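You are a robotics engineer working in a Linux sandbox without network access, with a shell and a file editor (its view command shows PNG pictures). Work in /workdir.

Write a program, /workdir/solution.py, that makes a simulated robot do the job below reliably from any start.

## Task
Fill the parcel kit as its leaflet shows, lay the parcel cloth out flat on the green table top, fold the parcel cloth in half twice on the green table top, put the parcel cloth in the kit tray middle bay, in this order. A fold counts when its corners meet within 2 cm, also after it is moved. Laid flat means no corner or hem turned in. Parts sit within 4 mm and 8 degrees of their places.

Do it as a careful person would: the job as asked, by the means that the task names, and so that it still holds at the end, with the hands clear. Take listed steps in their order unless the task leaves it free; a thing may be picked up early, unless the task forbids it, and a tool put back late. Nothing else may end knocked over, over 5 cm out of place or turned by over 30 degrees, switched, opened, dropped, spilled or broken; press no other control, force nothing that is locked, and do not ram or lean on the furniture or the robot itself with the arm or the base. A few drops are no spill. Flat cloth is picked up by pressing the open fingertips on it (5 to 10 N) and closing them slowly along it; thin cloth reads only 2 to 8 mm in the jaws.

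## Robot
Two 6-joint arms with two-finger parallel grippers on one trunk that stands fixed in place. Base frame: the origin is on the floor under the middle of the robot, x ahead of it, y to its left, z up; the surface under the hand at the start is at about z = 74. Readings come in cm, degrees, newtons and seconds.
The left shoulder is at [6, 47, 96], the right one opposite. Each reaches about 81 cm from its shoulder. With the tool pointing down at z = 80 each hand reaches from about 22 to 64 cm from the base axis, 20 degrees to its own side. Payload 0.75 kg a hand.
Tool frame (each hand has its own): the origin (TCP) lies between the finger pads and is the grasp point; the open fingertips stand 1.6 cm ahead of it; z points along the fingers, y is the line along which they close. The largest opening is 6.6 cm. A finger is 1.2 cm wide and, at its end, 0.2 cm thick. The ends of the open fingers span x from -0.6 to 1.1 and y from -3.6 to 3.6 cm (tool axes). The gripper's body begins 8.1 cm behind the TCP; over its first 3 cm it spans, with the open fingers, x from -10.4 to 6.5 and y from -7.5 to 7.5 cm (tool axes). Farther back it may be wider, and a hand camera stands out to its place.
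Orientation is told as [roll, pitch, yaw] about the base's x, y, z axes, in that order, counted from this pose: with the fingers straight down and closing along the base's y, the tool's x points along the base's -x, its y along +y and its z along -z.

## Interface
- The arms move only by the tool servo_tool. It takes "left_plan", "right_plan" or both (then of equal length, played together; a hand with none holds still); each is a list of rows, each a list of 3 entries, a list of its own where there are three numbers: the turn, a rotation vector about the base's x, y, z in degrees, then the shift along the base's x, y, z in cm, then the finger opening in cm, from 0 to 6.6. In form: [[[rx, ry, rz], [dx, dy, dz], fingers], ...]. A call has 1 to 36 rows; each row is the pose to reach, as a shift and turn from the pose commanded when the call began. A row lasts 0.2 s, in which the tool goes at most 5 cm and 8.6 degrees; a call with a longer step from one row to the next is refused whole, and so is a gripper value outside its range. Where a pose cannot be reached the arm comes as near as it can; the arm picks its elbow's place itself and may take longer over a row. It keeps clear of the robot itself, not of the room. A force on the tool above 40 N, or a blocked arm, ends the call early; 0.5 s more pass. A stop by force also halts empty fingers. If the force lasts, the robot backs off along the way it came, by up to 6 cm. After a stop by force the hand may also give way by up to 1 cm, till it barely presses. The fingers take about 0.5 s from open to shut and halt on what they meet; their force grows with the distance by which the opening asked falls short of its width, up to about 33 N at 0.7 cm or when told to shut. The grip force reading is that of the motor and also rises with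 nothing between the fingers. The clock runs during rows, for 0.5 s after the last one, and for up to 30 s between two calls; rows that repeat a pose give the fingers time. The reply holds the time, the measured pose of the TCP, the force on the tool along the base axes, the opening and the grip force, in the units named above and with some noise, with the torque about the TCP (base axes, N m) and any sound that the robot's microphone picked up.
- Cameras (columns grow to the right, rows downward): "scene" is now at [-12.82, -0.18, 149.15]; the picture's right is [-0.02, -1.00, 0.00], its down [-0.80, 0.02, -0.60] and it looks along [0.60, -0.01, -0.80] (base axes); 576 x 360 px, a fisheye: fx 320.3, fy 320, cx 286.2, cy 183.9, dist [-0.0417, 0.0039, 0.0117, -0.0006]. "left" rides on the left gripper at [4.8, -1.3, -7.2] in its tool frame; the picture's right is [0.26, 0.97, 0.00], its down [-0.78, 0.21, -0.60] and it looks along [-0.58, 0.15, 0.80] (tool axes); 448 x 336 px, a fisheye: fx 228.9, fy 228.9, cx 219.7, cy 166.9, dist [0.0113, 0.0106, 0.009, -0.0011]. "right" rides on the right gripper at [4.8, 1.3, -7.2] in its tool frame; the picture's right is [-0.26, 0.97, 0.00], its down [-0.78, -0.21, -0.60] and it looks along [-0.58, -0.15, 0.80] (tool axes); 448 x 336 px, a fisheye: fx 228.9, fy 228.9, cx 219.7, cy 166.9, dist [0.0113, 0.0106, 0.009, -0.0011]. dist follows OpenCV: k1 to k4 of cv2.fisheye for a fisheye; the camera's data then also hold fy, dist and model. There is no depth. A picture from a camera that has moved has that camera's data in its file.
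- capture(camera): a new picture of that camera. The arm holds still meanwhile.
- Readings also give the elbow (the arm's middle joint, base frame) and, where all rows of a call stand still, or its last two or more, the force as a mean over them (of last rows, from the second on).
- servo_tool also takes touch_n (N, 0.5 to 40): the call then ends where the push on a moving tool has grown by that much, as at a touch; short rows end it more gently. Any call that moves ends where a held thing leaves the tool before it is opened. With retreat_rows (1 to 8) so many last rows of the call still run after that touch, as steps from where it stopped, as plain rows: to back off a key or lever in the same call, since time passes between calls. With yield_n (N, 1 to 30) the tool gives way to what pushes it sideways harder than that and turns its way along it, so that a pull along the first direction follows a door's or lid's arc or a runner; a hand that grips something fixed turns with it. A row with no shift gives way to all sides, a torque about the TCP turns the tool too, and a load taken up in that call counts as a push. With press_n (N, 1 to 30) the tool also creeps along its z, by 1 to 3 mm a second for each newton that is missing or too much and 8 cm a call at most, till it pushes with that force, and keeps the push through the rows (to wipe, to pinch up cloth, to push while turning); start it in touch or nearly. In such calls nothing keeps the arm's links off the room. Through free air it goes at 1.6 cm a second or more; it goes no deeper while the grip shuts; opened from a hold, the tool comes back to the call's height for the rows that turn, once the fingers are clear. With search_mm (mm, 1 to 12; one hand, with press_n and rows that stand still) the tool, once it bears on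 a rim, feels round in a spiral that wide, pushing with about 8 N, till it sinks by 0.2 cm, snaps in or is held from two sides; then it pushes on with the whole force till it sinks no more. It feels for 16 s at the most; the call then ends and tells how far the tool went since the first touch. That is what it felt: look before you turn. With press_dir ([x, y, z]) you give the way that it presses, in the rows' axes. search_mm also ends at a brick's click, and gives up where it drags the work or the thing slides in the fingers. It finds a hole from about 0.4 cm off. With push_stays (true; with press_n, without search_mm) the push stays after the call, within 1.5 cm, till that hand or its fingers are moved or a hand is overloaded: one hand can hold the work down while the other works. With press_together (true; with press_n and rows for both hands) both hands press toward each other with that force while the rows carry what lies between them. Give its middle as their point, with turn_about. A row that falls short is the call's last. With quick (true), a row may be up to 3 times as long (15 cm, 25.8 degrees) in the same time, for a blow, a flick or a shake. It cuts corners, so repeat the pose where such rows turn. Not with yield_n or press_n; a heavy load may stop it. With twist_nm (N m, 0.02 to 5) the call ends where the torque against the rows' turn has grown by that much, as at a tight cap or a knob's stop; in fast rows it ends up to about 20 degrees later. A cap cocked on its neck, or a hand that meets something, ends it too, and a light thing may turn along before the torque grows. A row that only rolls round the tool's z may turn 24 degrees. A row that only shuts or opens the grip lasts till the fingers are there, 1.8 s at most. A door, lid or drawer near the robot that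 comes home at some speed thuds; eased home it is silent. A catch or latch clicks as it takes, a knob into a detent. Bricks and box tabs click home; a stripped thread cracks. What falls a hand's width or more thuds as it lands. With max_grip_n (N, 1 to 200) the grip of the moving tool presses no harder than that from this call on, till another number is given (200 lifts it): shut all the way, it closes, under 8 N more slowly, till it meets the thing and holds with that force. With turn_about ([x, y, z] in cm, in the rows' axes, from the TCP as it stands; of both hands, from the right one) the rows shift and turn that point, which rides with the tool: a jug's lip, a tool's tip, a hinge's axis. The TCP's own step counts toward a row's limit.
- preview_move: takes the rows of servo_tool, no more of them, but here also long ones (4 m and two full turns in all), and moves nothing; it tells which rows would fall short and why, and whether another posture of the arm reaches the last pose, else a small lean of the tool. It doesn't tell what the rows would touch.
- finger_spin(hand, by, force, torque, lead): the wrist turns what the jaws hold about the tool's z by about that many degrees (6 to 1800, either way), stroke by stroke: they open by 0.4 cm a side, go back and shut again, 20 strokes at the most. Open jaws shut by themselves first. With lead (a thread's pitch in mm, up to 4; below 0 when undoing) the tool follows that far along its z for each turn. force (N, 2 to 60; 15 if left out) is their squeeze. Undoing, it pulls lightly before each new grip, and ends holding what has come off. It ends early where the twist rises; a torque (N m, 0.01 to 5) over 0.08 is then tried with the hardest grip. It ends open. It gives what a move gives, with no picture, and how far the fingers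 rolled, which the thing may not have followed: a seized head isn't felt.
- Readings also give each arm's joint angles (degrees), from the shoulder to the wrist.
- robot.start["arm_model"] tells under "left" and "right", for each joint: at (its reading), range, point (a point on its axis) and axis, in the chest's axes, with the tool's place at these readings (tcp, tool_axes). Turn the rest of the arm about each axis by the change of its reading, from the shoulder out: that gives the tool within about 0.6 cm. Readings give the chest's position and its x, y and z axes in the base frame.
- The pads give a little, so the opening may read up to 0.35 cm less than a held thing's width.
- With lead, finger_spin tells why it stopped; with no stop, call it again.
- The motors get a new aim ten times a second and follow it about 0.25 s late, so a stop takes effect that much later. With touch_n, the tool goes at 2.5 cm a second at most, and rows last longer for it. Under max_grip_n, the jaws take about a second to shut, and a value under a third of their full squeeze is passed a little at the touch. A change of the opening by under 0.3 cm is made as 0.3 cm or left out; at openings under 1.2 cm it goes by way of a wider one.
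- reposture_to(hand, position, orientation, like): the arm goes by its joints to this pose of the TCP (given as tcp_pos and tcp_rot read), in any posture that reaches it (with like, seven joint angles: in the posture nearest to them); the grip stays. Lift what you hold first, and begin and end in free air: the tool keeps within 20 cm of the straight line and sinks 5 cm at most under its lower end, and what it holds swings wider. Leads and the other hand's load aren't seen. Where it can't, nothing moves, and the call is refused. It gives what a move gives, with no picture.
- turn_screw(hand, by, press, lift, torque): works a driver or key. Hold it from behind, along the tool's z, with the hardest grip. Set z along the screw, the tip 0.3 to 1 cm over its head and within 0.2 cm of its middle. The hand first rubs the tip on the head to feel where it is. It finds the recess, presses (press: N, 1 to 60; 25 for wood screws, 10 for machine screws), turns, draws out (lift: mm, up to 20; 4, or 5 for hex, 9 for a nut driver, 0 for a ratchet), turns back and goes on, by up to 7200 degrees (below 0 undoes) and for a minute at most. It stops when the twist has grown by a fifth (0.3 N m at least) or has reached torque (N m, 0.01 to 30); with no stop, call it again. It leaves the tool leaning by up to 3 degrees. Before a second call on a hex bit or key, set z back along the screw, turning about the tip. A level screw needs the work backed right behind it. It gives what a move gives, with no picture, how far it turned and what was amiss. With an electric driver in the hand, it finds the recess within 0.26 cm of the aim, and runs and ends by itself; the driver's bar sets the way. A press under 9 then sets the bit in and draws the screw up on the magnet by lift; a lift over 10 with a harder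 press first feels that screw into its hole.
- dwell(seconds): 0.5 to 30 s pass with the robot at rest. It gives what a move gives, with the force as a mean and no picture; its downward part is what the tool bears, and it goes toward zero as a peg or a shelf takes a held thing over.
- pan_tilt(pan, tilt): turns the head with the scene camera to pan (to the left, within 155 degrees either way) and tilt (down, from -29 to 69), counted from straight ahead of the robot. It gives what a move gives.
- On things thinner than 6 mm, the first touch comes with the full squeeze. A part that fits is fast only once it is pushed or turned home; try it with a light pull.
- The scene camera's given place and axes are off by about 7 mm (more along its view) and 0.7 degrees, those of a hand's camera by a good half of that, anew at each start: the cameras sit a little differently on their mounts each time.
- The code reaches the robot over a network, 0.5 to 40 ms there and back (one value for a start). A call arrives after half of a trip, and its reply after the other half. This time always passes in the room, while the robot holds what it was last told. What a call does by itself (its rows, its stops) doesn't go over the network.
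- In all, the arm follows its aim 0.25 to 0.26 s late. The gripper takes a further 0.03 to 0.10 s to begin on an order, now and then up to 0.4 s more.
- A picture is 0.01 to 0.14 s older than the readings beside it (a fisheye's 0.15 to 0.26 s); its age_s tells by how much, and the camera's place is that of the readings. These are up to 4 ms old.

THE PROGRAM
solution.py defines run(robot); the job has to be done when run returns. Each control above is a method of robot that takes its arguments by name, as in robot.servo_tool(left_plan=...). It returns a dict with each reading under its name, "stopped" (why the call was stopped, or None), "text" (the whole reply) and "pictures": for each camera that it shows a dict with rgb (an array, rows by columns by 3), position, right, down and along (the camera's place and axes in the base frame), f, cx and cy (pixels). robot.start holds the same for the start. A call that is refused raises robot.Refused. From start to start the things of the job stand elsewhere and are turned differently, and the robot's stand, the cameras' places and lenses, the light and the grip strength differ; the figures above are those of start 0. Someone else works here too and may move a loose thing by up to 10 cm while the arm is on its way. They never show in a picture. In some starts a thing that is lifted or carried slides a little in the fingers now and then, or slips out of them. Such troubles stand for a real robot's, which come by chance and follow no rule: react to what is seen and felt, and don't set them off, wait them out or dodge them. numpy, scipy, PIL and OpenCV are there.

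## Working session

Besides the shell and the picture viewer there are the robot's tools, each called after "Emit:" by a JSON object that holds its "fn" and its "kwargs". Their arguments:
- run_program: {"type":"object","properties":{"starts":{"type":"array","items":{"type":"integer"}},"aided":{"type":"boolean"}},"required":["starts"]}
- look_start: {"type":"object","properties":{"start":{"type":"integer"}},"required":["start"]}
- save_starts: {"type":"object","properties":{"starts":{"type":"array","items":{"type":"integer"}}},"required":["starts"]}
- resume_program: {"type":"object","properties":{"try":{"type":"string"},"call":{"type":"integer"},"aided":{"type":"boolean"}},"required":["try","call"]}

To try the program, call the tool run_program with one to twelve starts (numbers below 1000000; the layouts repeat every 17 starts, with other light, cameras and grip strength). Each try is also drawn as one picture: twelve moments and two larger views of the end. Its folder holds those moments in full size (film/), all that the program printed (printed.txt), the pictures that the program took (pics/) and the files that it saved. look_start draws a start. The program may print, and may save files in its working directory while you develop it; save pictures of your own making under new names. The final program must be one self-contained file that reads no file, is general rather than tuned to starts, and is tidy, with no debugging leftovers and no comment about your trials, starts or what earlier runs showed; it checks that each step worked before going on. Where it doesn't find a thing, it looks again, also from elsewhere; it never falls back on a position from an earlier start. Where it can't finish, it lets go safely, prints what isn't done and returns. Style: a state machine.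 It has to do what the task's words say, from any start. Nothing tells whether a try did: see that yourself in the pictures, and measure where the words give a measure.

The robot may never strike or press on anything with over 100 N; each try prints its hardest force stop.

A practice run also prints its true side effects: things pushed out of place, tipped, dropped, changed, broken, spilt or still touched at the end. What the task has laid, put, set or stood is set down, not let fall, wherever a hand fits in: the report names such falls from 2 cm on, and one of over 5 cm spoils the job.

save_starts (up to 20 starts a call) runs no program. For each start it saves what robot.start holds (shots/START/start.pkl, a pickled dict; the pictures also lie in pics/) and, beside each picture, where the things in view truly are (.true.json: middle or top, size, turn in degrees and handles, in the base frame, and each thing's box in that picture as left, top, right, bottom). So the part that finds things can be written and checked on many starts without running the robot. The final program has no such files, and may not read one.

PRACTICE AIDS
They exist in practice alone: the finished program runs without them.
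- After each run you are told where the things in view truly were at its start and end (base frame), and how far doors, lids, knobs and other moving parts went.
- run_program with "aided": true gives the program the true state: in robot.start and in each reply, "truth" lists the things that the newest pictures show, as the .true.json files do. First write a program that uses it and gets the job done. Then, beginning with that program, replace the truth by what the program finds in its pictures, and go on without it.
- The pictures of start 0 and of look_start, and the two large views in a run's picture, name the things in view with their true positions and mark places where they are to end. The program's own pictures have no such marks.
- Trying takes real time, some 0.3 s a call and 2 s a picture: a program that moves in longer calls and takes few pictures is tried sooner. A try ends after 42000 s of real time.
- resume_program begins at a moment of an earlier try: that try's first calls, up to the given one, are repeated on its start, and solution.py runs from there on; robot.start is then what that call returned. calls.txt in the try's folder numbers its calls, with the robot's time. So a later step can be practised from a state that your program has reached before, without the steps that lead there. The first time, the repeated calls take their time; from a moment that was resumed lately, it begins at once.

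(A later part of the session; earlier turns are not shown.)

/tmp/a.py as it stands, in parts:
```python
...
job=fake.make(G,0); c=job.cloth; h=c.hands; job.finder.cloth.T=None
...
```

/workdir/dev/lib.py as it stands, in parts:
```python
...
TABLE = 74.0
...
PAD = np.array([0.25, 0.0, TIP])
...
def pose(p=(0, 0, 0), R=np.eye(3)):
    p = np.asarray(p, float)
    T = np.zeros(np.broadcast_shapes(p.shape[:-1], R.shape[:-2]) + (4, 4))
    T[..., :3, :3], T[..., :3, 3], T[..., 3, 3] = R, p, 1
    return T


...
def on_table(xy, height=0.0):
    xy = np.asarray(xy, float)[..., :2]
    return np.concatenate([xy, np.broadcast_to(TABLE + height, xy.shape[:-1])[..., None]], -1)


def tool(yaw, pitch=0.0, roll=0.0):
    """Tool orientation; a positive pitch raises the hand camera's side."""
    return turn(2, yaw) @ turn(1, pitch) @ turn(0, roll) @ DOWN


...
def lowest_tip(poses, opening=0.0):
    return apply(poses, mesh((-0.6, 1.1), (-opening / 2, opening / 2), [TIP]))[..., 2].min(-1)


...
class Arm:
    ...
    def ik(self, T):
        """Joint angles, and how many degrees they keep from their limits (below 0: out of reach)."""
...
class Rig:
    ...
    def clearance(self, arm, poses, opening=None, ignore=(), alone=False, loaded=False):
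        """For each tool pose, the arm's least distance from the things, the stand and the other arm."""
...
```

```bash
cd /workdir && head -4 /tmp/a.py > /tmp/b.py; cat >> /tmp/b.py <<'E'
a=job.rig.right; pitches=np.arange(-48,49,8)
for p in ((21.75,5),(23,5),(21.75,0),(24.5,5)):
  for yaw in (0,180):
    R=tool(yaw,pitches); poses=pose(on_table(p)-R@PAD,R); poses[:,2,3]+=TABLE-lowest_tip(poses)
    print(p,yaw,'margin',a.ik(poses)[1].round()[3:],'gap',job.rig.clearance(a,poses,5.5,alone=True).round(1)[3:],'j6',a.ik(poses)[0][6,5].round())
print(a.low,a.high)
E
python3 /tmp/b.py
```

```text
(21.75, 5) 0 margin [ 13.  13.  12.  11.   8.   5.   1.  -5. -13. -21.] gap [-4.7 -3.7 -2.9 -2.2 -1.4 -0.   1.5  2.   1.7 -0.3] j6 73.0
(21.75, 5) 180 margin [ 2.  6.  9. 11. 12. 13. 13. 12. 10.  7.] gap [  2.    2.    1.4   0.1  -1.2  -2.5  -4.2  -6.   -8.  -10. ] j6 -107.0
(23, 5) 0 margin [ 12.  12.  12.  10.   7.   4.  -1.  -7. -20. -21.] gap [-4.7 -3.7 -2.9 -1.8 -0.4  1.1  2.   2.   1.7 -0.3] j6 72.0
(23, 5) 180 margin [ 0.  5.  8. 10. 12. 12. 12. 11. 10.  7.] gap [  2.    2.    1.4   0.2  -1.   -2.5  -4.2  -6.   -8.  -10. ] j6 -108.0
(21.75, 0) 0 margin [21. 21. 21. 19. 17. 15. 11.  7.  2. -3.] gap [-4.7 -3.7 -2.9 -2.2 -1.4 -0.   1.5  2.   1.7 -0.3] j6 71.0
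(21.75, 0) 180 margin [12. 15. 18. 20. 21. 21. 21. 19. 17. 14.] gap [  2.    2.    1.4   0.1  -1.2  -2.5  -4.2  -6.   -8.  -10. ] j6 -108.0
(24.5, 5) 0 margin [ 12.  12.  11.   9.   6.   2.  -3. -12. -19. -21.] gap [-3.8 -2.8 -1.6 -0.3  1.1  2.   2.   2.   1.7 -0.3] j6 70.0
(24.5, 5) 180 margin [-2.  3.  6.  9. 11. 12. 12. 11.  9.  7.] gap [  2.    2.    1.4   0.2  -1.   -2.5  -4.2  -6.   -8.  -10. ] j6 -109.0
[-100.  -98.   21. -110.   14. -169.] [110.  64. 160. 110. 120. 169.]
```

```bash
cd /workdir && wc -l src/*.py dev/*.py | tail -50 && ls runs | tail -20
```

```text
   122 src/e_outline.py
   498 src/f_kit.py
   200 src/g_cloth.py
   405 src/h_cloth.py
   151 src/z_job.py
     8 dev/build.py
    27 dev/cal1.py
    32 dev/cal2.py
     6 dev/cal2g.py
    34 dev/cal3.py
    32 dev/cal4.py
    27 dev/cam.py
    30 dev/carve.py
    24 dev/ck.py
    31 dev/col.py
    33 dev/cv.py
    31 dev/d1.py
   110 dev/dbg.py
   101 dev/e1.py
   154 dev/e2.py
   160 dev/e3.py
   226 dev/e4.py
    52 dev/fake.py
    90 dev/fit0.py
    24 dev/kin.py
  2884 dev/lib.py
     6 dev/m.py
    20 dev/t1.py
     6 dev/t10.py
    47 dev/t11.py
     9 dev/t12.py
    14 dev/t13.py
    12 dev/t14.py
    12 dev/t15.py
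    12 dev/t16.py
    11 dev/t17.py
    11 dev/t18.py
    24 dev/t19.py
    10 dev/t2.py
    22 dev/t20.py
    23 dev/t21.py
    28 dev/t22.py
    40 dev/t3.py
    19 dev/t4.py
    21 dev/t5.py
    15 dev/t6.py
    13 dev/t7.py
    32 dev/t8.py
    19 dev/t9.py
  7426 total
009_start3
009_start4
009_start5
009_start6
009_start8
010_start0
010_start1
010_start10
010_start13
010_start15
010_start16
010_start2
010_start3
010_start4
010_start5
010_start6
010_start8
011_start0
012_start3
013_start0
```

```bash
cd /workdir && cat src/g_cloth.py
```

```text
# ---------------------------------------------------------------- handling cloth

LEANS = np.array([np.zeros(3)] + [angle * axis for angle in (12, 24, 36, 48) for axis in ring(12)])


def trailing(end, away, length, drag, slack=0.0):
    """Stops that lay hanging cloth down so that it trails from end in the direction away.

    Its tail is first dragged a little; the slack is piled up halfway along.
    """
    shares, piled = np.array([[1.0, 1.0, 0.75, 0.5, 0.5, 0.25, 0.1, 0.0], [1, 1, 1, 1, 0, 0, 0, 0]])[..., None]
    length -= slack
    stops = (end + ((length + drag) * shares - 0.09 * length * np.sin(np.pi * shares)) * away
             + (length * shares + slack * piled) * Z)
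    stops[0] += 2.5 * Z
    return stops


def upright_yaw(T):
    return heading(swing(T[:3, 2], -Z) @ T[:3, 1]) - 90


class Grab:
    """Where a hand pinches cloth, the heading along which it closes, and the stops it is carried through.

    A stop is a place for the fingertips; spins are the hand's turns about the vertical there.
    """

    def __init__(self, point, closing, opening, stops=(), spins=0.0, slack=0):
        self.point, self.closing, self.opening, self.slack = on_table(point), closing, opening, slack
        self.stops, self.spins = stops, spins * np.ones(len(stops))


class Hands:
    """Pinches cloth with one hand or both, and carries it."""

    def __init__(self, rig, cloth):
        self.rig, self.cloth = rig, cloth

    @property
    def holding(self):
        return [arm for arm in self.rig.arms if arm.grip == 0 and not arm.load and arm.width > 0.07]

    # ------------------------------------------------------------ planning

    def stances(self, arm, point, yaw):
        """Poses and costs for holding the fingertips at a point."""
        R = np.array([rot(lean) for lean in LEANS]) @ tool(yaw)
        poses = pose(point - R @ PAD, R)
        return poses, (norm(LEANS) / 30) ** 2 + self.rig.effort(arm, poses, poses, 1.5, [self.cloth])

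    def pinches(self, arm, grab):
        """For each yaw at which the hand can pinch: that yaw, and the poses and costs."""
        pitches = np.arange(-48, 49, 8)
        for flip, off in mesh((-90, 90), np.arange(-grab.slack, grab.slack + 1, 15)):
            yaw = grab.closing + flip + off
            R = tool(yaw, pitches)
            poses = pose(grab.point - R @ PAD, R)
            poses[:, 2, 3] += TABLE - lowest_tip(poses)
            costs = (pitches / 28) ** 2 + (off / 25) ** 2 + self.rig.effort(
                arm, poses, shifted(poses, 5 * Z), grab.opening, [self.cloth])
            if np.isfinite(costs).any():
                yield yaw, poses, costs

    def ease(self, arm, grab):
        return min((costs.min() for _, _, costs in self.pinches(arm, grab)), default=np.inf)

    def courses(self, arm, grab):
        """For each yaw at which the hand can pinch: the poses and costs at the pinch and at each stop."""
        for yaw, poses, costs in self.pinches(arm, grab):
            course = [(poses, costs)]
            for stop, spin in zip(grab.stops, grab.spins):
                if np.isfinite(course[-1][1]).any():
                    course.append(self.stances(arm, stop, yaw + spin))
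            if np.isfinite(course[-1][1]).any():
                yield course

    def together(self, choices, before, opening=1.5):
        """The cheapest cost and poses, one of each hand's choices, that keep the hands apart."""
        ranked = []
        for arm, (poses, costs) in choices.items():
            if before:
                jumps = np.abs(arm.ik(poses)[0] - arm.ik(before[arm])[0]).max(1)
                costs = np.where(jumps < 150, costs + norm(poses[:, :3, 2] - before[arm][:3, 2]), np.inf)
            best = np.argsort(costs)[:min(20, np.isfinite(costs).sum())]
            centres, radii = arm.balls(poses[best], opening)
            ranked.append([(costs[k], poses[k], (own, radii)) for k, own in zip(best, centres)])
        for entries in sorted(itertools.product(*ranked), key=lambda entries: sum(e[0] for e in entries)):
            if len(entries) == 1 or apart(entries[0][2], entries[1][2]) > 2.0:
                return sum(e[0] for e in entries), {arm: e[1] for arm, e in zip(choices, entries)}
        return np.inf, None

    def plan(self, grabs):
        """The cost, and the hands' poses at the pinch and at each stop."""
        def least(courses):
            return sum(costs.min() * (0.2 if k else 1) for course in courses for k, (_, costs) in enumerate(course))

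        best = (np.inf, None)
        options = itertools.product(*(list(self.courses(arm, grab)) for arm, grab in grabs.items()))
        for courses in sorted(options, key=least)[:25]:
            total, plan = 0, []
            for choices in zip(*courses):
                if max(total, least(courses)) < best[0]:
                    cost, poses = self.together(dict(zip(grabs, choices)), plan and plan[-1],
                                                1.5 if plan else max(g.opening for g in grabs.values()))
                    total += cost * (0.2 if plan else 1)
                    plan.append(poses)
            if len(plan) == len(courses[0]) and total < best[0]:
                best = (total, plan)
        return best

    def onward(self, stops, spins=0.0):
        """The poses that take the hands on from where they are through these stops."""
        plan = [{arm: arm.tcp for arm in stops}]
        for spin, *points in zip(spins * np.ones(len(next(iter(stops.values())))), *stops.values()):
            choices = {arm: self.stances(arm, point, upright_yaw(arm.tcp) + spin) for arm, point in zip(stops, points)}
            plan.append(self.together(choices, plan[-1])[1])
            if not plan[-1]:
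                raise Retry("the hands cannot carry the cloth that way")
        return plan[1:]

    # ------------------------------------------------------------ moving

    def hover(self, grabs, poses):
        for arm, grab in grabs.items():
            arm.grip = grab.opening
        above = {arm: shifted(T, 5 * Z) for arm, T in poses.items()}
        goals = {arm: arm.park for arm in self.rig.arms if norm(pos(arm.tcp) - pos(arm.park)) > 3} | above
        crowded = len(above) == 2 and apart(*(arm.balls(T, OPEN) for arm, T in above.items())) < 7
        if crowded:
            middle = np.mean([pos(T) for T in above.values()], 0)
            goals = {arm: shifted(T, 1.5 * unit(pos(T) - middle) + 5 * unit(arm.shoulder - pos(T)) + 3 * Z)
                     for arm, T in above.items()}
        self.rig.go_all(goals)
        if crowded:
            self.rig.glide({arm: [T] for arm, T in above.items()})

    def press(self, poses, force):
        """Presses the fingertips down at these poses."""
        def push(poses):
            self.rig.must({arm: np.array([arm.pressing(arm.ik(T)[0], share * force) for share in (0, 0.4, 0.8, 1)])
                           for arm, T in poses.items()}, free=False)

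        push(poses)
        low = {arm: shifted(T, (arm.tcp[2, 3] - T[2, 3]) * Z) for arm, T in poses.items() if arm.tcp[2, 3] < T[2, 3] - 0.2}
        if low:
            push(low)
        log('pressed', [(pos(a.tcp) - pos(T), a.force, a.tcp[2, 1] * 57) for a, T in poses.items()])  # DBG

    def pinch(self, poses, force=8):
        """Presses the open fingers on the cloth and gathers a pleat between them."""
        self.rig.glide({arm: [shifted(T, 1.0 * Z)] for arm, T in poses.items()})
        self.rig.glide({arm: [shifted(T, 0.3 * Z)] for arm, T in poses.items()}, 0.6, free=False)
        self.press(poses, force)
        self.rig.fingers({arm: 0 for arm in poses}, step=0.55)
        log('shut', [(pos(a.tcp) - pos(T), a.force, a.width) for a, T in poses.items()])  # DBG

    def lift(self, arms, height):
        """Raises the fingertips to this height, whether or not the pleats stay in them."""
        for _ in range(2):
            paths = {arm: self.rig.way(arm, [shifted(arm.tcp, (TABLE + height - lowest_tip(arm.tcp)) * Z)], 0.9)
                     for arm in arms}
            if not self.rig.follow(paths, free=False):
                break
        log('lifted', [a.width for a in arms])  # DBG

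    def take(self, poses, opening, least=0.07):
        """Pinches until each hand holds cloth of at least this thickness."""
        for attempt in range(3):
            self.pinch(poses, 8 + 2 * attempt)
            self.lift(poses, 1.8)
            poses = {arm: T for arm, T in poses.items() if arm.width < (least if attempt < 2 else 0.07)}
            if not poses:
                return
            self.rig.fingers({arm: opening + 0.6 * (attempt + 1) for arm in poses})
        raise Retry("a pinch caught no cloth")

    def carry(self, plan, step=2.0):
        self.rig.glide({arm: [poses[arm] for poses in plan] for arm in plan[0]}, step, free=False)
        if len(self.holding) < len(plan[0]):
            raise Retry("the cloth has left the fingers")

    def stretch(self, poses):
        """Draws the hands apart along y until the cloth holds them back; tells how far apart they are then."""
        left, right = self.rig.arms
        for _ in range(22):
            poses = {left: shifted(poses[left], 0.8 * Y), right: shifted(poses[right], -0.8 * Y)}
            self.carry([poses], 1.0)
            lag = (poses[left] - poses[right] - left.tcp + right.tcp)[1, 3]
            if lag > 0.6:
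                break
        return norm(apply(left.tcp, PAD) - apply(right.tcp, PAD))

    def release(self, arms, opening, floor=None):
        """Lets go; on a floor, the opening fingers press on it and smooth their pleats out."""
        if floor:
            self.press({arm: shifted(arm.tcp, (floor - lowest_tip(arm.tcp)) * Z) for arm in arms}, 6)
        self.rig.fingers({arm: opening for arm in arms}, step=0.9)
        self.rig.glide({arm: [shifted(arm.tcp, 2 * Z), shifted(arm.tcp, 9 * Z)] for arm in arms}, 1.8)
```

```bash
cd /workdir && cat src/h_cloth.py
```

```text
# ---------------------------------------------------------------- laying out, folding and stowing the cloth

class Cloth:
    """Spreads the cloth by its corners, folds it by lifting it at the crease, and lays it in the tray."""

    SIZES = ((LONG, SHORT), (SHORT, LONG / 2), (LONG / 2, SHORT / 2))
    DUTIES = ("the cloth is not laid flat", "its first fold is not made", "its second fold is not made",
              "it is not in the middle bay")
    LAYER = 0.65

    def __init__(self, rig, finder):
        self.rig, self.finder = rig, finder
        self.hands = Hands(rig, finder.cloth)
        self.outline = self.scene = self.before = self.expected = None
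        self.lengthwise = self.tail = None
        self.openings = []
        self.rounds = self.stage = 0

    @property
    def board(self):
        """Where the leaflet begins, behind the place for the cloth."""
        return apply(self.finder.leaflet.T, [[0, -LEAFLET.WIDTH / 2, 0], [0, 8, 0]])[:, 0].min()

    # ------------------------------------------------------------ looking

    def picture(self, arm=None):
        view = self.rig.picture(arm)
        for thing in (self.finder.leaflet, self.finder.tray):
            for piece in thing.shape.pieces():
                view.hide(apply(thing.T, piece), 2)
        dbg.view(self, view)  # DBG
        return view

    def seen(self, *views):
        return Outline(views, self.finder.front)

    def look(self):
        """Looks at the cloth from both sides, and again wherever its border was hidden."""
        rig, finder = self.rig, self.finder
        points, self.expected = self.expected, None
        for arm in rig.arms:
            arm.grip = OPEN
        if points is None:
            rig.park(*rig.arms)
            finder.overview()
            points = self.seen(self.picture()).rim[::10]
        middle, views = points.mean(0), []
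        wanted = {arm: points[np.sign(arm.shoulder[1]) * (points - middle)[:, 1] > -3] for arm in rig.arms}
        for distance in (36, 30, 38):
            goals = {arm: rig.viewpoint(arm, on_table((own.min(0) + own.max(0)) / 2), distance,
                                        pitches=(-15, -30, -45, 0), points=on_table(own)) for arm, own in wanted.items()}
            goals = {arm: T for arm, T in goals.items() if T is not None}
            crowded = len(goals) == 2 and apart(*(arm.balls(T, OPEN) for arm, T in goals.items())) < 4
            for group in [{arm: T} for arm, T in goals.items()] if crowded else [goals]:
                rig.go_all(({rig.other(arm): rig.other(arm).park for arm in group} if crowded else {}) | group)
                views += [self.picture(arm) for arm in group]
            self.scene = self.picture()
            self.outline = self.seen(self.scene, *views)
            hidden = self.outline.rim[~self.outline.sure]
            if len(hidden) < 12:
                break
            hidden = hidden[norm(hidden - hidden[len(hidden) // 2]) < 15]
            wanted = {min(rig.arms, key=lambda arm: norm(arm.shoulder[:2] - hidden.mean(0))): hidden}
        finder.cloth.shape, finder.cloth.T = Heap(self.outline.chart, self.outline.mask), np.eye(4)
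        dbg.outline(self, [self.scene] + views)  # DBG

    def approach(self, grabs, poses):
        """Brings the hands over their pinches, and makes sure that the cloth still lies as it did."""
        self.hands.hover(grabs, poses)
        now = self.seen(*map(self.picture, grabs))
        inner = cv2.erode(np.uint8(self.outline.mask), np.ones((7, 7))) > 0
        gone = (inner & (now.seen > 0) & (now.values < 0.2)).sum() * Outline.STEP ** 2
        log('gone', gone)  # DBG
        if gone > 15:
            raise Retry("the cloth has been moved")

    def inspect(self):
        """Tells the step that the cloth is ready for."""
        self.look()
        folds = len(self.openings)
        fault = self.outline.fault(self.SIZES[folds], *((1.0, 1.2), (2.2, 3.5), (2.8, 3.5))[folds], folds == 0)
        if fault:
            print(f"the cloth is not {'folded well' if folds else 'flat'} yet: {fault}")
            self.openings = []
        self.stage = 0 if fault else folds + 1
        return "spread" if fault else "fold" if folds < 2 else "stow"

    # ------------------------------------------------------------ spreading

    def pairs(self):
        """Pairs of corners, the most promising first."""
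        found = []
        for a, b in itertools.combinations(self.outline.corners()[:7], 2):
            line = b.point - a.point
            value = (0.12 + a.score) * (0.12 + b.score)
            if max(abs(wrap(a.inward - heading(line))), abs(wrap(b.inward - heading(-line)))) < 25:
                value *= 0.35
            if self.lengthwise is not None and abs(wrap(heading(line) - self.lengthwise, 180)) < 20:
                value *= 3
            if self.tail is not None:
                value *= 1.25 ** sum((c.point - self.outline.middle) @ self.tail > 4 for c in (a, b))
            if norm(line) > 17:
                found.append((value, a, b))
        return sorted(found, key=lambda entry: -entry[0])

    @staticmethod
    def corner_grab(corner):
        return Grab(corner.point + 2.3 * turn(2, corner.inward)[:, 0], corner.inward + 90, 4.2,
                    slack=30 if corner.score > 0.2 else 45)

    def lift_plan(self, corners):
        """The grabs that bring two corners up side by side, and to which side the cloth will trail from them."""
        left, right = self.rig.arms
        grabs = {arm: self.corner_grab(corner) for arm, corner in corners.items()}
        line, middle = grabs[left].point - grabs[right].point, (grabs[left].point + grabs[right].point) / 2
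        body = sum(c.score * turn(2, c.inward)[:, 0] for c in corners.values()) + 0.02 * (self.outline.middle - middle)
        sense, swivel = np.sign(np.cross(body, line)[2]), wrap(90 - heading(line))
        shares = np.array([0, 0.33, 0.66, 1])
        centres = middle + shares[:, None] * (on_table((36, 3)) - middle) + (7 + 25 * shares[:, None]) * Z
        for arm, side in ((left, 1), (right, -1)):
            spin = np.clip(wrap(90 - 90 * sense - 45 * side * sense - corners[arm].inward - swivel), -50, 50)
            grabs[arm].stops = [*(centres + side * 0.46 * turn(2, shares * swivel) @ line),
                                on_table((35 - 12 * sense, 4 + 18 * side), 1)]
            grabs[arm].spins = np.r_[shares, 1] * (swivel + spin)
        return grabs, sense

    def choose(self):
        """The best pair of corners that the hands can take: grabs, plan and side; None if there is none."""
        left, right = self.rig.arms
        pairs, ease, options = self.pairs(), {}, []
        for value, a, b in pairs:
            for corners in ({left: a, right: b}, {left: b, right: a}):
                for key in corners.items():
                    if key not in ease:
                        ease[key] = self.hands.ease(key[0], self.corner_grab(key[1]))
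                if unit(corners[left].point - corners[right].point)[1] > -0.45 and value > 0.18 * pairs[0][0]:
                    options.append((sum(ease[key] for key in corners.items()) / 4 - np.log(value), corners))
        for cost, corners in sorted(options, key=lambda entry: entry[0])[:4]:
            if np.isfinite(cost):
                grabs, sense = self.lift_plan(corners)
                effort, plan = self.hands.plan(grabs)
                log('pair', cost, effort, sense, [(a.name, c.point[:2], c.inward, c.score) for a, c in corners.items()])  # DBG
                if plan:
                    return grabs, plan, sense
        return None

    def hang(self, tips):
        """How far the cloth hangs down from the hand on whose side it is shorter."""
        view, lengths = self.picture(), []
        for tip, other in (tips, tips[::-1]):
            drops = np.arange(45, 15, -0.5)
            points = tip + np.arange(0, 5)[:, None, None] * unit(other - tip) - drops[:, None] * Z
            covered = (sample(view.covered(), view.pixel(points)) * view.sees(points)).mean(0) > 0.3
            lengths.append(drops[covered.argmax()] if covered.any() else SHORT - 2.3)
        log('hang', lengths)  # DBG
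        return np.clip(min(lengths), 22, LONG - 1)

    def spread(self):
        """Lifts two corners, stretches the cloth between them and lays it down trailing."""
        rig, hands = self.rig, self.hands
        self.rounds += 1
        choice = self.choose()
        if not choice or self.rounds % 6 == 0:
            return "fetch"
        grabs, plan, sense = choice
        self.approach(grabs, plan[0])
        hands.take(plan[0], 4.2)
        self.finder.cloth.T = None
        hands.carry(plan[1:-1], 2.5)
        span = hands.stretch(plan[-2])
        long_side = 32.5 < span < 40
        sides = dict(zip(rig.arms, (span / 2 * Y, -span / 2 * Y)))
        if long_side:
            near = np.clip(self.board - SHORT - 4.4, self.finder.front + 1.3, max(22, self.finder.front + 1.3))
            far, length, slack, y = near + SHORT, SHORT - 2.3, 0.0, 5
        else:
            near, far, length, y = 24.0, min(self.board - 3.5, 48.5), 23.0, 1
            if span < 40:
                hands.carry(hands.onward({arm: [on_table((35, y), 44) + side] for arm, side in sides.items()}), 2.5)
                length = self.hang([apply(arm.tcp, PAD) for arm in rig.arms])
            slack = max(0, length + 2.3 - (far - near))
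        end = on_table((near + 2.3 if sense > 0 else far - 2.3, y), 0.7)
        way = trailing(end, sense * X, length, 3.0 if sense > 0 else np.clip(near - 18.8, 1, 3), slack)
        log('lay', span, sense, near, far, length, slack)  # DBG
        hands.carry(hands.onward({arm: way + side for arm, side in sides.items()}))
        hands.release(rig.arms, 5.0, TABLE + 0.05)
        self.tail = sense * X
        self.lengthwise = 90 if long_side else 0 if length > 35 and span > 22 else None
        self.expect(on_table(((near + far) / 2, y)), X * (far - near), Y * max(span + 4.5, 34))
        return "inspect"

    def expect(self, middle, one, other):
        """Notes a rectangle as the place where the cloth should now be."""
        shares = mesh(*[np.linspace(-0.54, 0.54, 7)] * 2)
        points = (middle + shares[np.abs(shares).max(1) > 0.5] @ (one, other))[:, :2]
        self.expected = np.maximum(points, (self.finder.front + 0.8, -np.inf))

    def fetch(self):
        """Brings the cloth within reach of both hands, or shakes it up, by taking it with one."""
        rig, hands, options = self.rig, self.hands, []
        middle, shake = self.outline.middle, self.rounds % 6 == 0
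        for corner, arm in itertools.product(self.outline.corners()[:7], rig.arms):
            grab = self.corner_grab(corner)
            lead = unit(on_table((36, 3)) - middle)
            end = on_table((36, 3), 1) + 9 * lead
            grab.stops = [grab.point + 6 * Z, *([on_table((33, 3 - 8 * arm.sign), 44)] * shake), end + 6 * Z, end]
            grab.spins = np.zeros(len(grab.stops))
            options.append((hands.ease(arm, grab) / 3 - 3 * unit(corner.point - middle) @ lead - corner.score, arm, grab))
        for _, arm, grab in sorted(options, key=lambda entry: entry[0])[:6]:
            plan = hands.plan({arm: grab})[1]
            if plan:
                log('fetch', arm.name, grab.point, grab.stops[-1])  # DBG
                self.approach({arm: grab}, plan[0])
                hands.take(plan[0], 4.2)
                self.finder.cloth.T = self.lengthwise = self.tail = None
                hands.carry(plan[1:], 2.5)
                hands.release([arm], 4.0)
                return "inspect"
        raise Retry("no hand reaches the cloth")

    def put_down(self):
        """After a mishap: lowers what the hands still hold onto the middle of the table, and frees them."""
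        rig, hands = self.rig, self.hands
        arms, self.expected = hands.holding, None
        for arm in rig.arms:
            if arm not in arms:
                rig.fingers({arm: max(arm.width, 3.0)})
                rig.rise(arm)
        if len(arms) == 1:
            rig.park(rig.other(arms[0]))
        tips = {arm: apply(arm.tcp, PAD) for arm in arms}
        if any(tip[2] > TABLE + 4 for tip in tips.values()):
            middle, height = np.mean(list(tips.values()), 0), max(tip[2] for tip in tips.values()) - TABLE
            way = [on_table((44, 2), height), on_table((38, 2), height / 2), on_table((29, 2), 1)]
            if TRAY.beside(self.finder.tray.T, middle) < 5:
                way = [on_table(middle, 36), on_table((40, 2), 36)] + way[1:]
            hands.carry(hands.onward({arm: np.array(way) + (tip - middle) * (1, 1, 0) for arm, tip in tips.items()}))
            self.lengthwise = self.tail = None
        if arms:
            hands.release(arms, 3.5)

    # ------------------------------------------------------------ folding

    def fold_ways(self, crease, half):
        """Ways to fold: which hand takes which end of the crease, and where the cloth is laid and trails to."""
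        left, right = self.rig.arms
        near = max(self.finder.front + 2, 23.5)
        depth = norm(crease[0] - crease[1]) / 2 + 2.5
        x = np.clip(self.board - 4 - depth, self.finder.front + 1.5 + depth, max(34, self.finder.front + 1.5 + depth))
        lays = [((near, 3), X), ((x, half / 2 + 1), -Y), ((x, 1 - half / 2 + 4), Y), ((near + half, 3), -X)]
        for place, away in lays if not self.openings else lays[1:3] + lays[::3]:
            for ends in (crease, crease[::-1]):
                line = ends[0] - ends[1]
                swivel = wrap((90 if away[0] else 0 if line[0] > 0 else 180) - heading(line))
                if unit(line)[1] > -0.45:
                    yield dict(zip((left, right), ends)), swivel, on_table(place, 0.7), away

    @staticmethod
    def fold_stops(ends, swivel, place, away, half, gathered):
        """The stops and spins that lift the cloth by these points of its crease and lay it down trailing."""
        middle, stops = np.mean(list(ends.values()), 0), {}
        shares = np.array([0, 0, 0.33, 0.66])
        for arm, point in ends.items():
            length = half - gathered[arm]
            way = trailing(place + (gathered[arm] - 0.4) * away, away, length, 2.5)
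            centres = middle + shares[:, None] * (way[0] - middle)
            centres[:, 2] = TABLE + np.array([0.5 * length] + [length + 3.2] * 3)
            stops[arm] = np.vstack([centres + turn(2, shares * swivel) @ (point - middle),
                                    way + turn(2, swivel) @ (point - middle)])
        return stops, swivel * np.r_[shares, np.ones(len(way))]

    def drift(self, edges, points, across, gathered):
        """At these points of the crease: how far the middle between the free edges has moved, and each edge inward."""
        now, shares, moves = self.seen(self.picture()), np.linspace(0.03, 0.97, 48), []
        for a, b in edges:
            out = np.sign((a - self.outline.middle) @ across)
            sense = np.sign(np.cross(b - a, Z) @ across) * out
            a, b, own = (a, b, shares) if sense > 0 else (b, a, 1 - shares)
            inset = gathered * out * across
            moves.append(out * (now.border(a - inset, b - inset, own, 2.8) - gathered - self.before.border(a, b, own, 1.5)))
        a, b = np.mean(edges, 0)
        at = (np.array(points) - a) @ (b - a) / norm(b - a) ** 2
        ends = [straight(shares, values) for values in ((moves[0] + moves[1]) / 2, np.abs(moves[0] - moves[1]) / 2)]
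        log('drift', [m[1::4].round(1).tolist() for m in moves], ends)  # DBG
        return [np.nan_to_num(np.interp(at, (0, 1), pair), nan=usual) for pair, usual in zip(ends, (0, gathered))]

    def fold(self):
        """Pinches the middles of the long sides, so that the halves hang face to face, and lays them down."""
        rig, hands = self.rig, self.hands
        quad, layers = self.outline.quad(), len(self.openings) + 1
        quad = quad if norm(quad[0] - quad[1]) > norm(quad[1] - quad[2]) else np.roll(quad, 1, 0)
        middle, edges = quad.mean(0), np.array([quad[[0, 3]], quad[[1, 2]]])
        length, width = edges[1].mean(0) - edges[0].mean(0), (edges[:, 1] - edges[:, 0]).mean(0)
        along = unit(2 * unit(np.cross(Z, length)) + unit(width))
        half, opening = norm(length) / 2, 5.5
        self.before = self.seen(self.scene)
        best = (np.inf,)
        for inset in (2.0 + 0.3 * layers, 3.6):
            crease = middle + np.outer((1, -1), (norm(width) / 2 - inset) * along)
            for ends, swivel, place, away in self.fold_ways(crease, half):
                if best[0] > 6:
                    top = np.cross(along, Z) * np.sign(turn(2, swivel) @ np.cross(along, Z) @ away)
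                    ends = {arm: point + self.LAYER * layers / 2 * top for arm, point in ends.items()}
                    stops, spins = self.fold_stops(ends, swivel, place, away, half, dict.fromkeys(ends, opening / 2))
                    grabs = {arm: Grab(point, heading(top), opening, stops[arm], spins) for arm, point in ends.items()}
                    cost, plan = hands.plan(grabs)
                    log('fold way', inset, swivel, place[:2], away[:2], ends[rig.left][:2], cost)  # DBG
                    best = min(best, (cost, plan, grabs, ends, swivel, place, away, top), key=lambda entry: entry[0])
        if len(best) == 1:
            raise Retry("the hands cannot reach the crease")
        _, plan, grabs, ends, swivel, place, away, top = best
        log('fold plan', [list(p.values()) for p in (plan[0], plan[-1])])  # DBG
        self.approach(grabs, plan[0])
        gathered = self.grip_crease(plan[0], ends, edges, top, opening, layers)
        self.finder.cloth.T = None
        held = {arm: on_table(apply(arm.tcp, PAD)) for arm in ends}
        hands.carry(hands.onward(*self.fold_stops(held, swivel, place, away, half, gathered)))
        dbg.shots(self, 'laid')  # DBG
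        hands.release(rig.arms, 2.0)
        self.openings = [turn(2, swivel) @ old for old in self.openings] + [away]
        self.expect(place + half / 2 * away, half * away, turn(2, swivel) @ width)
        return "inspect"

    def grip_crease(self, poses, ends, edges, across, opening, layers):
        """Pinches until both hands hold all layers midway between the free edges; tells what each has gathered."""
        rig, hands, arms = self.rig, self.hands, list(ends)
        due, gathered = arms, np.zeros(2)
        for attempt in range(5):
            hands.pinch({arm: poses[arm] for arm in due}, 9)
            shifts, gathered = self.drift(edges, list(ends.values()), across, gathered.mean() + len(due) * opening / 4)
            misses = {arm: (apply(arm.tcp, PAD) - ends[arm]) @ across - shift for arm, shift in zip(arms, shifts)}
            log('crease', attempt, list(misses.values()), gathered, dbg.crease(self, across))  # DBG
            dbg.shots(self, 'pinched')  # DBG
            due = [arm for arm in arms if abs(misses[arm]) > 0.22 + 0.1 * attempt and gathered.max() < 6]
            if not due:
                hands.lift(arms, 1.6)
                due = [arm for arm in arms if arm.width < (0.29 if layers > 1 and attempt < 3 else 0.07)]
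                if not due:
                    return dict(zip(arms, gathered))
            opening = 3.8
            hands.lift(due, 0.7)
            rig.fingers({arm: opening for arm in due}, step=1.2)
            shifts, gathered = self.drift(edges, list(ends.values()), across, gathered.mean())
            for arm, shift in zip(arms, shifts):
                poses[arm] = shifted(poses[arm], ((ends[arm] - apply(poses[arm], PAD)) @ across + shift) * across)
        raise Retry("the crease does not stay in the fingers")

    # ------------------------------------------------------------ stowing

    def stow(self):
        """Takes the packet next to its four corners, which keeps them together, and trails it into the middle bay."""
        rig, hands, finder, arm = self.rig, self.hands, self.finder, self.rig.right
        quad = self.outline.quad()
        finder.follow(finder.tray, rig.picture())
        k = (quad @ sum(self.openings)).argmax()
        corner, middle = quad[k], quad.mean(0)
        length, width = sorted((quad[k - 1] - corner, quad[k - 3] - corner), key=lambda side: side @ self.openings[0])
        opening, inset, offset, skew = dbg.V.get('stow', (5.5, 2.4, 4.6, 0))  # DBG
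        point = corner + inset * unit(length) + offset * unit(width)
        hang = norm(length) - inset + 1

        def stops(sense):
            T = finder.tray.T
            swivel = wrap(heading(sense * T[:, 0]) - heading(length))
            end = apply(T, (TRAY.FLOOR + 1.0) * Z) + turn(2, swivel) @ (point - middle)
            way = trailing(end, turn(2, swivel) @ unit(unit(length) + dbg.V.get('slant', 0.2) * unit(width)), hang, 1.0)
            up = on_table(point + 0.4 * length, hang + 5)
            high = [on_table(p, hang + 15) for p in (up, (up + way[0]) / 2, way[0])]
            return np.array([on_table(point + unit(length), 5), up, *high, *way]), swivel * np.r_[0, 0, 0.2, 0.6, [1] * 9]

        grabs = {sense: Grab(point, heading(width) + skew, opening, *stops(sense)) for sense in (1, -1)}
        plans = {sense: hands.plan({arm: grab}) for sense, grab in grabs.items()}
        sense = min(plans, key=lambda s: plans[s][0] + np.abs(grabs[s].spins[-1]) / 180)
        plan = plans[sense][1]
        log('stow', point, corner, [(s, p[0]) for s, p in plans.items()], plan and [plan[0][arm], plan[-1][arm]])  # DBG
        if not plan:
            raise Retry("the right hand cannot take the packet to the tray")
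        self.approach({arm: grabs[sense]}, plan[0])
        hands.take(plan[0], opening, 0.5)
        dbg.shots(self, 'taken')  # DBG
        finder.cloth.T = None
        hands.carry(plan[1:6])
        dbg.shots(self, 'hanging')  # DBG
        hands.carry(plan[6:])
        dbg.shots(self, 'lying')  # DBG
        hands.release([arm], *dbg.V.get('release', (opening, TABLE + 0.7)))
        return "check"

    def check(self):
        """Looks whether the packet lies in the middle bay, inside its walls."""
        rig, tray = self.rig, self.finder.tray
        floor = apply(tray.T, mesh(np.linspace(-7, 7, 15), np.linspace(-5, 5, 11), [TRAY.FLOOR + 1]))
        walls = apply(tray.T, TRAY.lines[np.abs(TRAY.lines[:, 1]) < 10, :3])
        goal = rig.viewpoint(rig.right, pos(tray.T), 28, pitches=(-30, -15, -45, 0), points=walls)
        if goal is not None:
            rig.go(rig.right, goal)
        view = rig.picture(rig.right)
        filled, covered = ((sample(view.share("cloth", "white", "tinted"), view.pixel(points)) > 0.5)[view.sees(points)]
                           for points in (floor, walls))
        log('check', filled.sum(), len(filled), covered.sum(), len(covered)); dbg.view(self, view, 'check'); dbg.status('stowed')  # DBG
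        if filled.sum() < 0.4 * len(filled) + 1:
            raise Retry("the packet is not in the middle bay")
        self.stage = len(self.DUTIES)
        return "finish"
```

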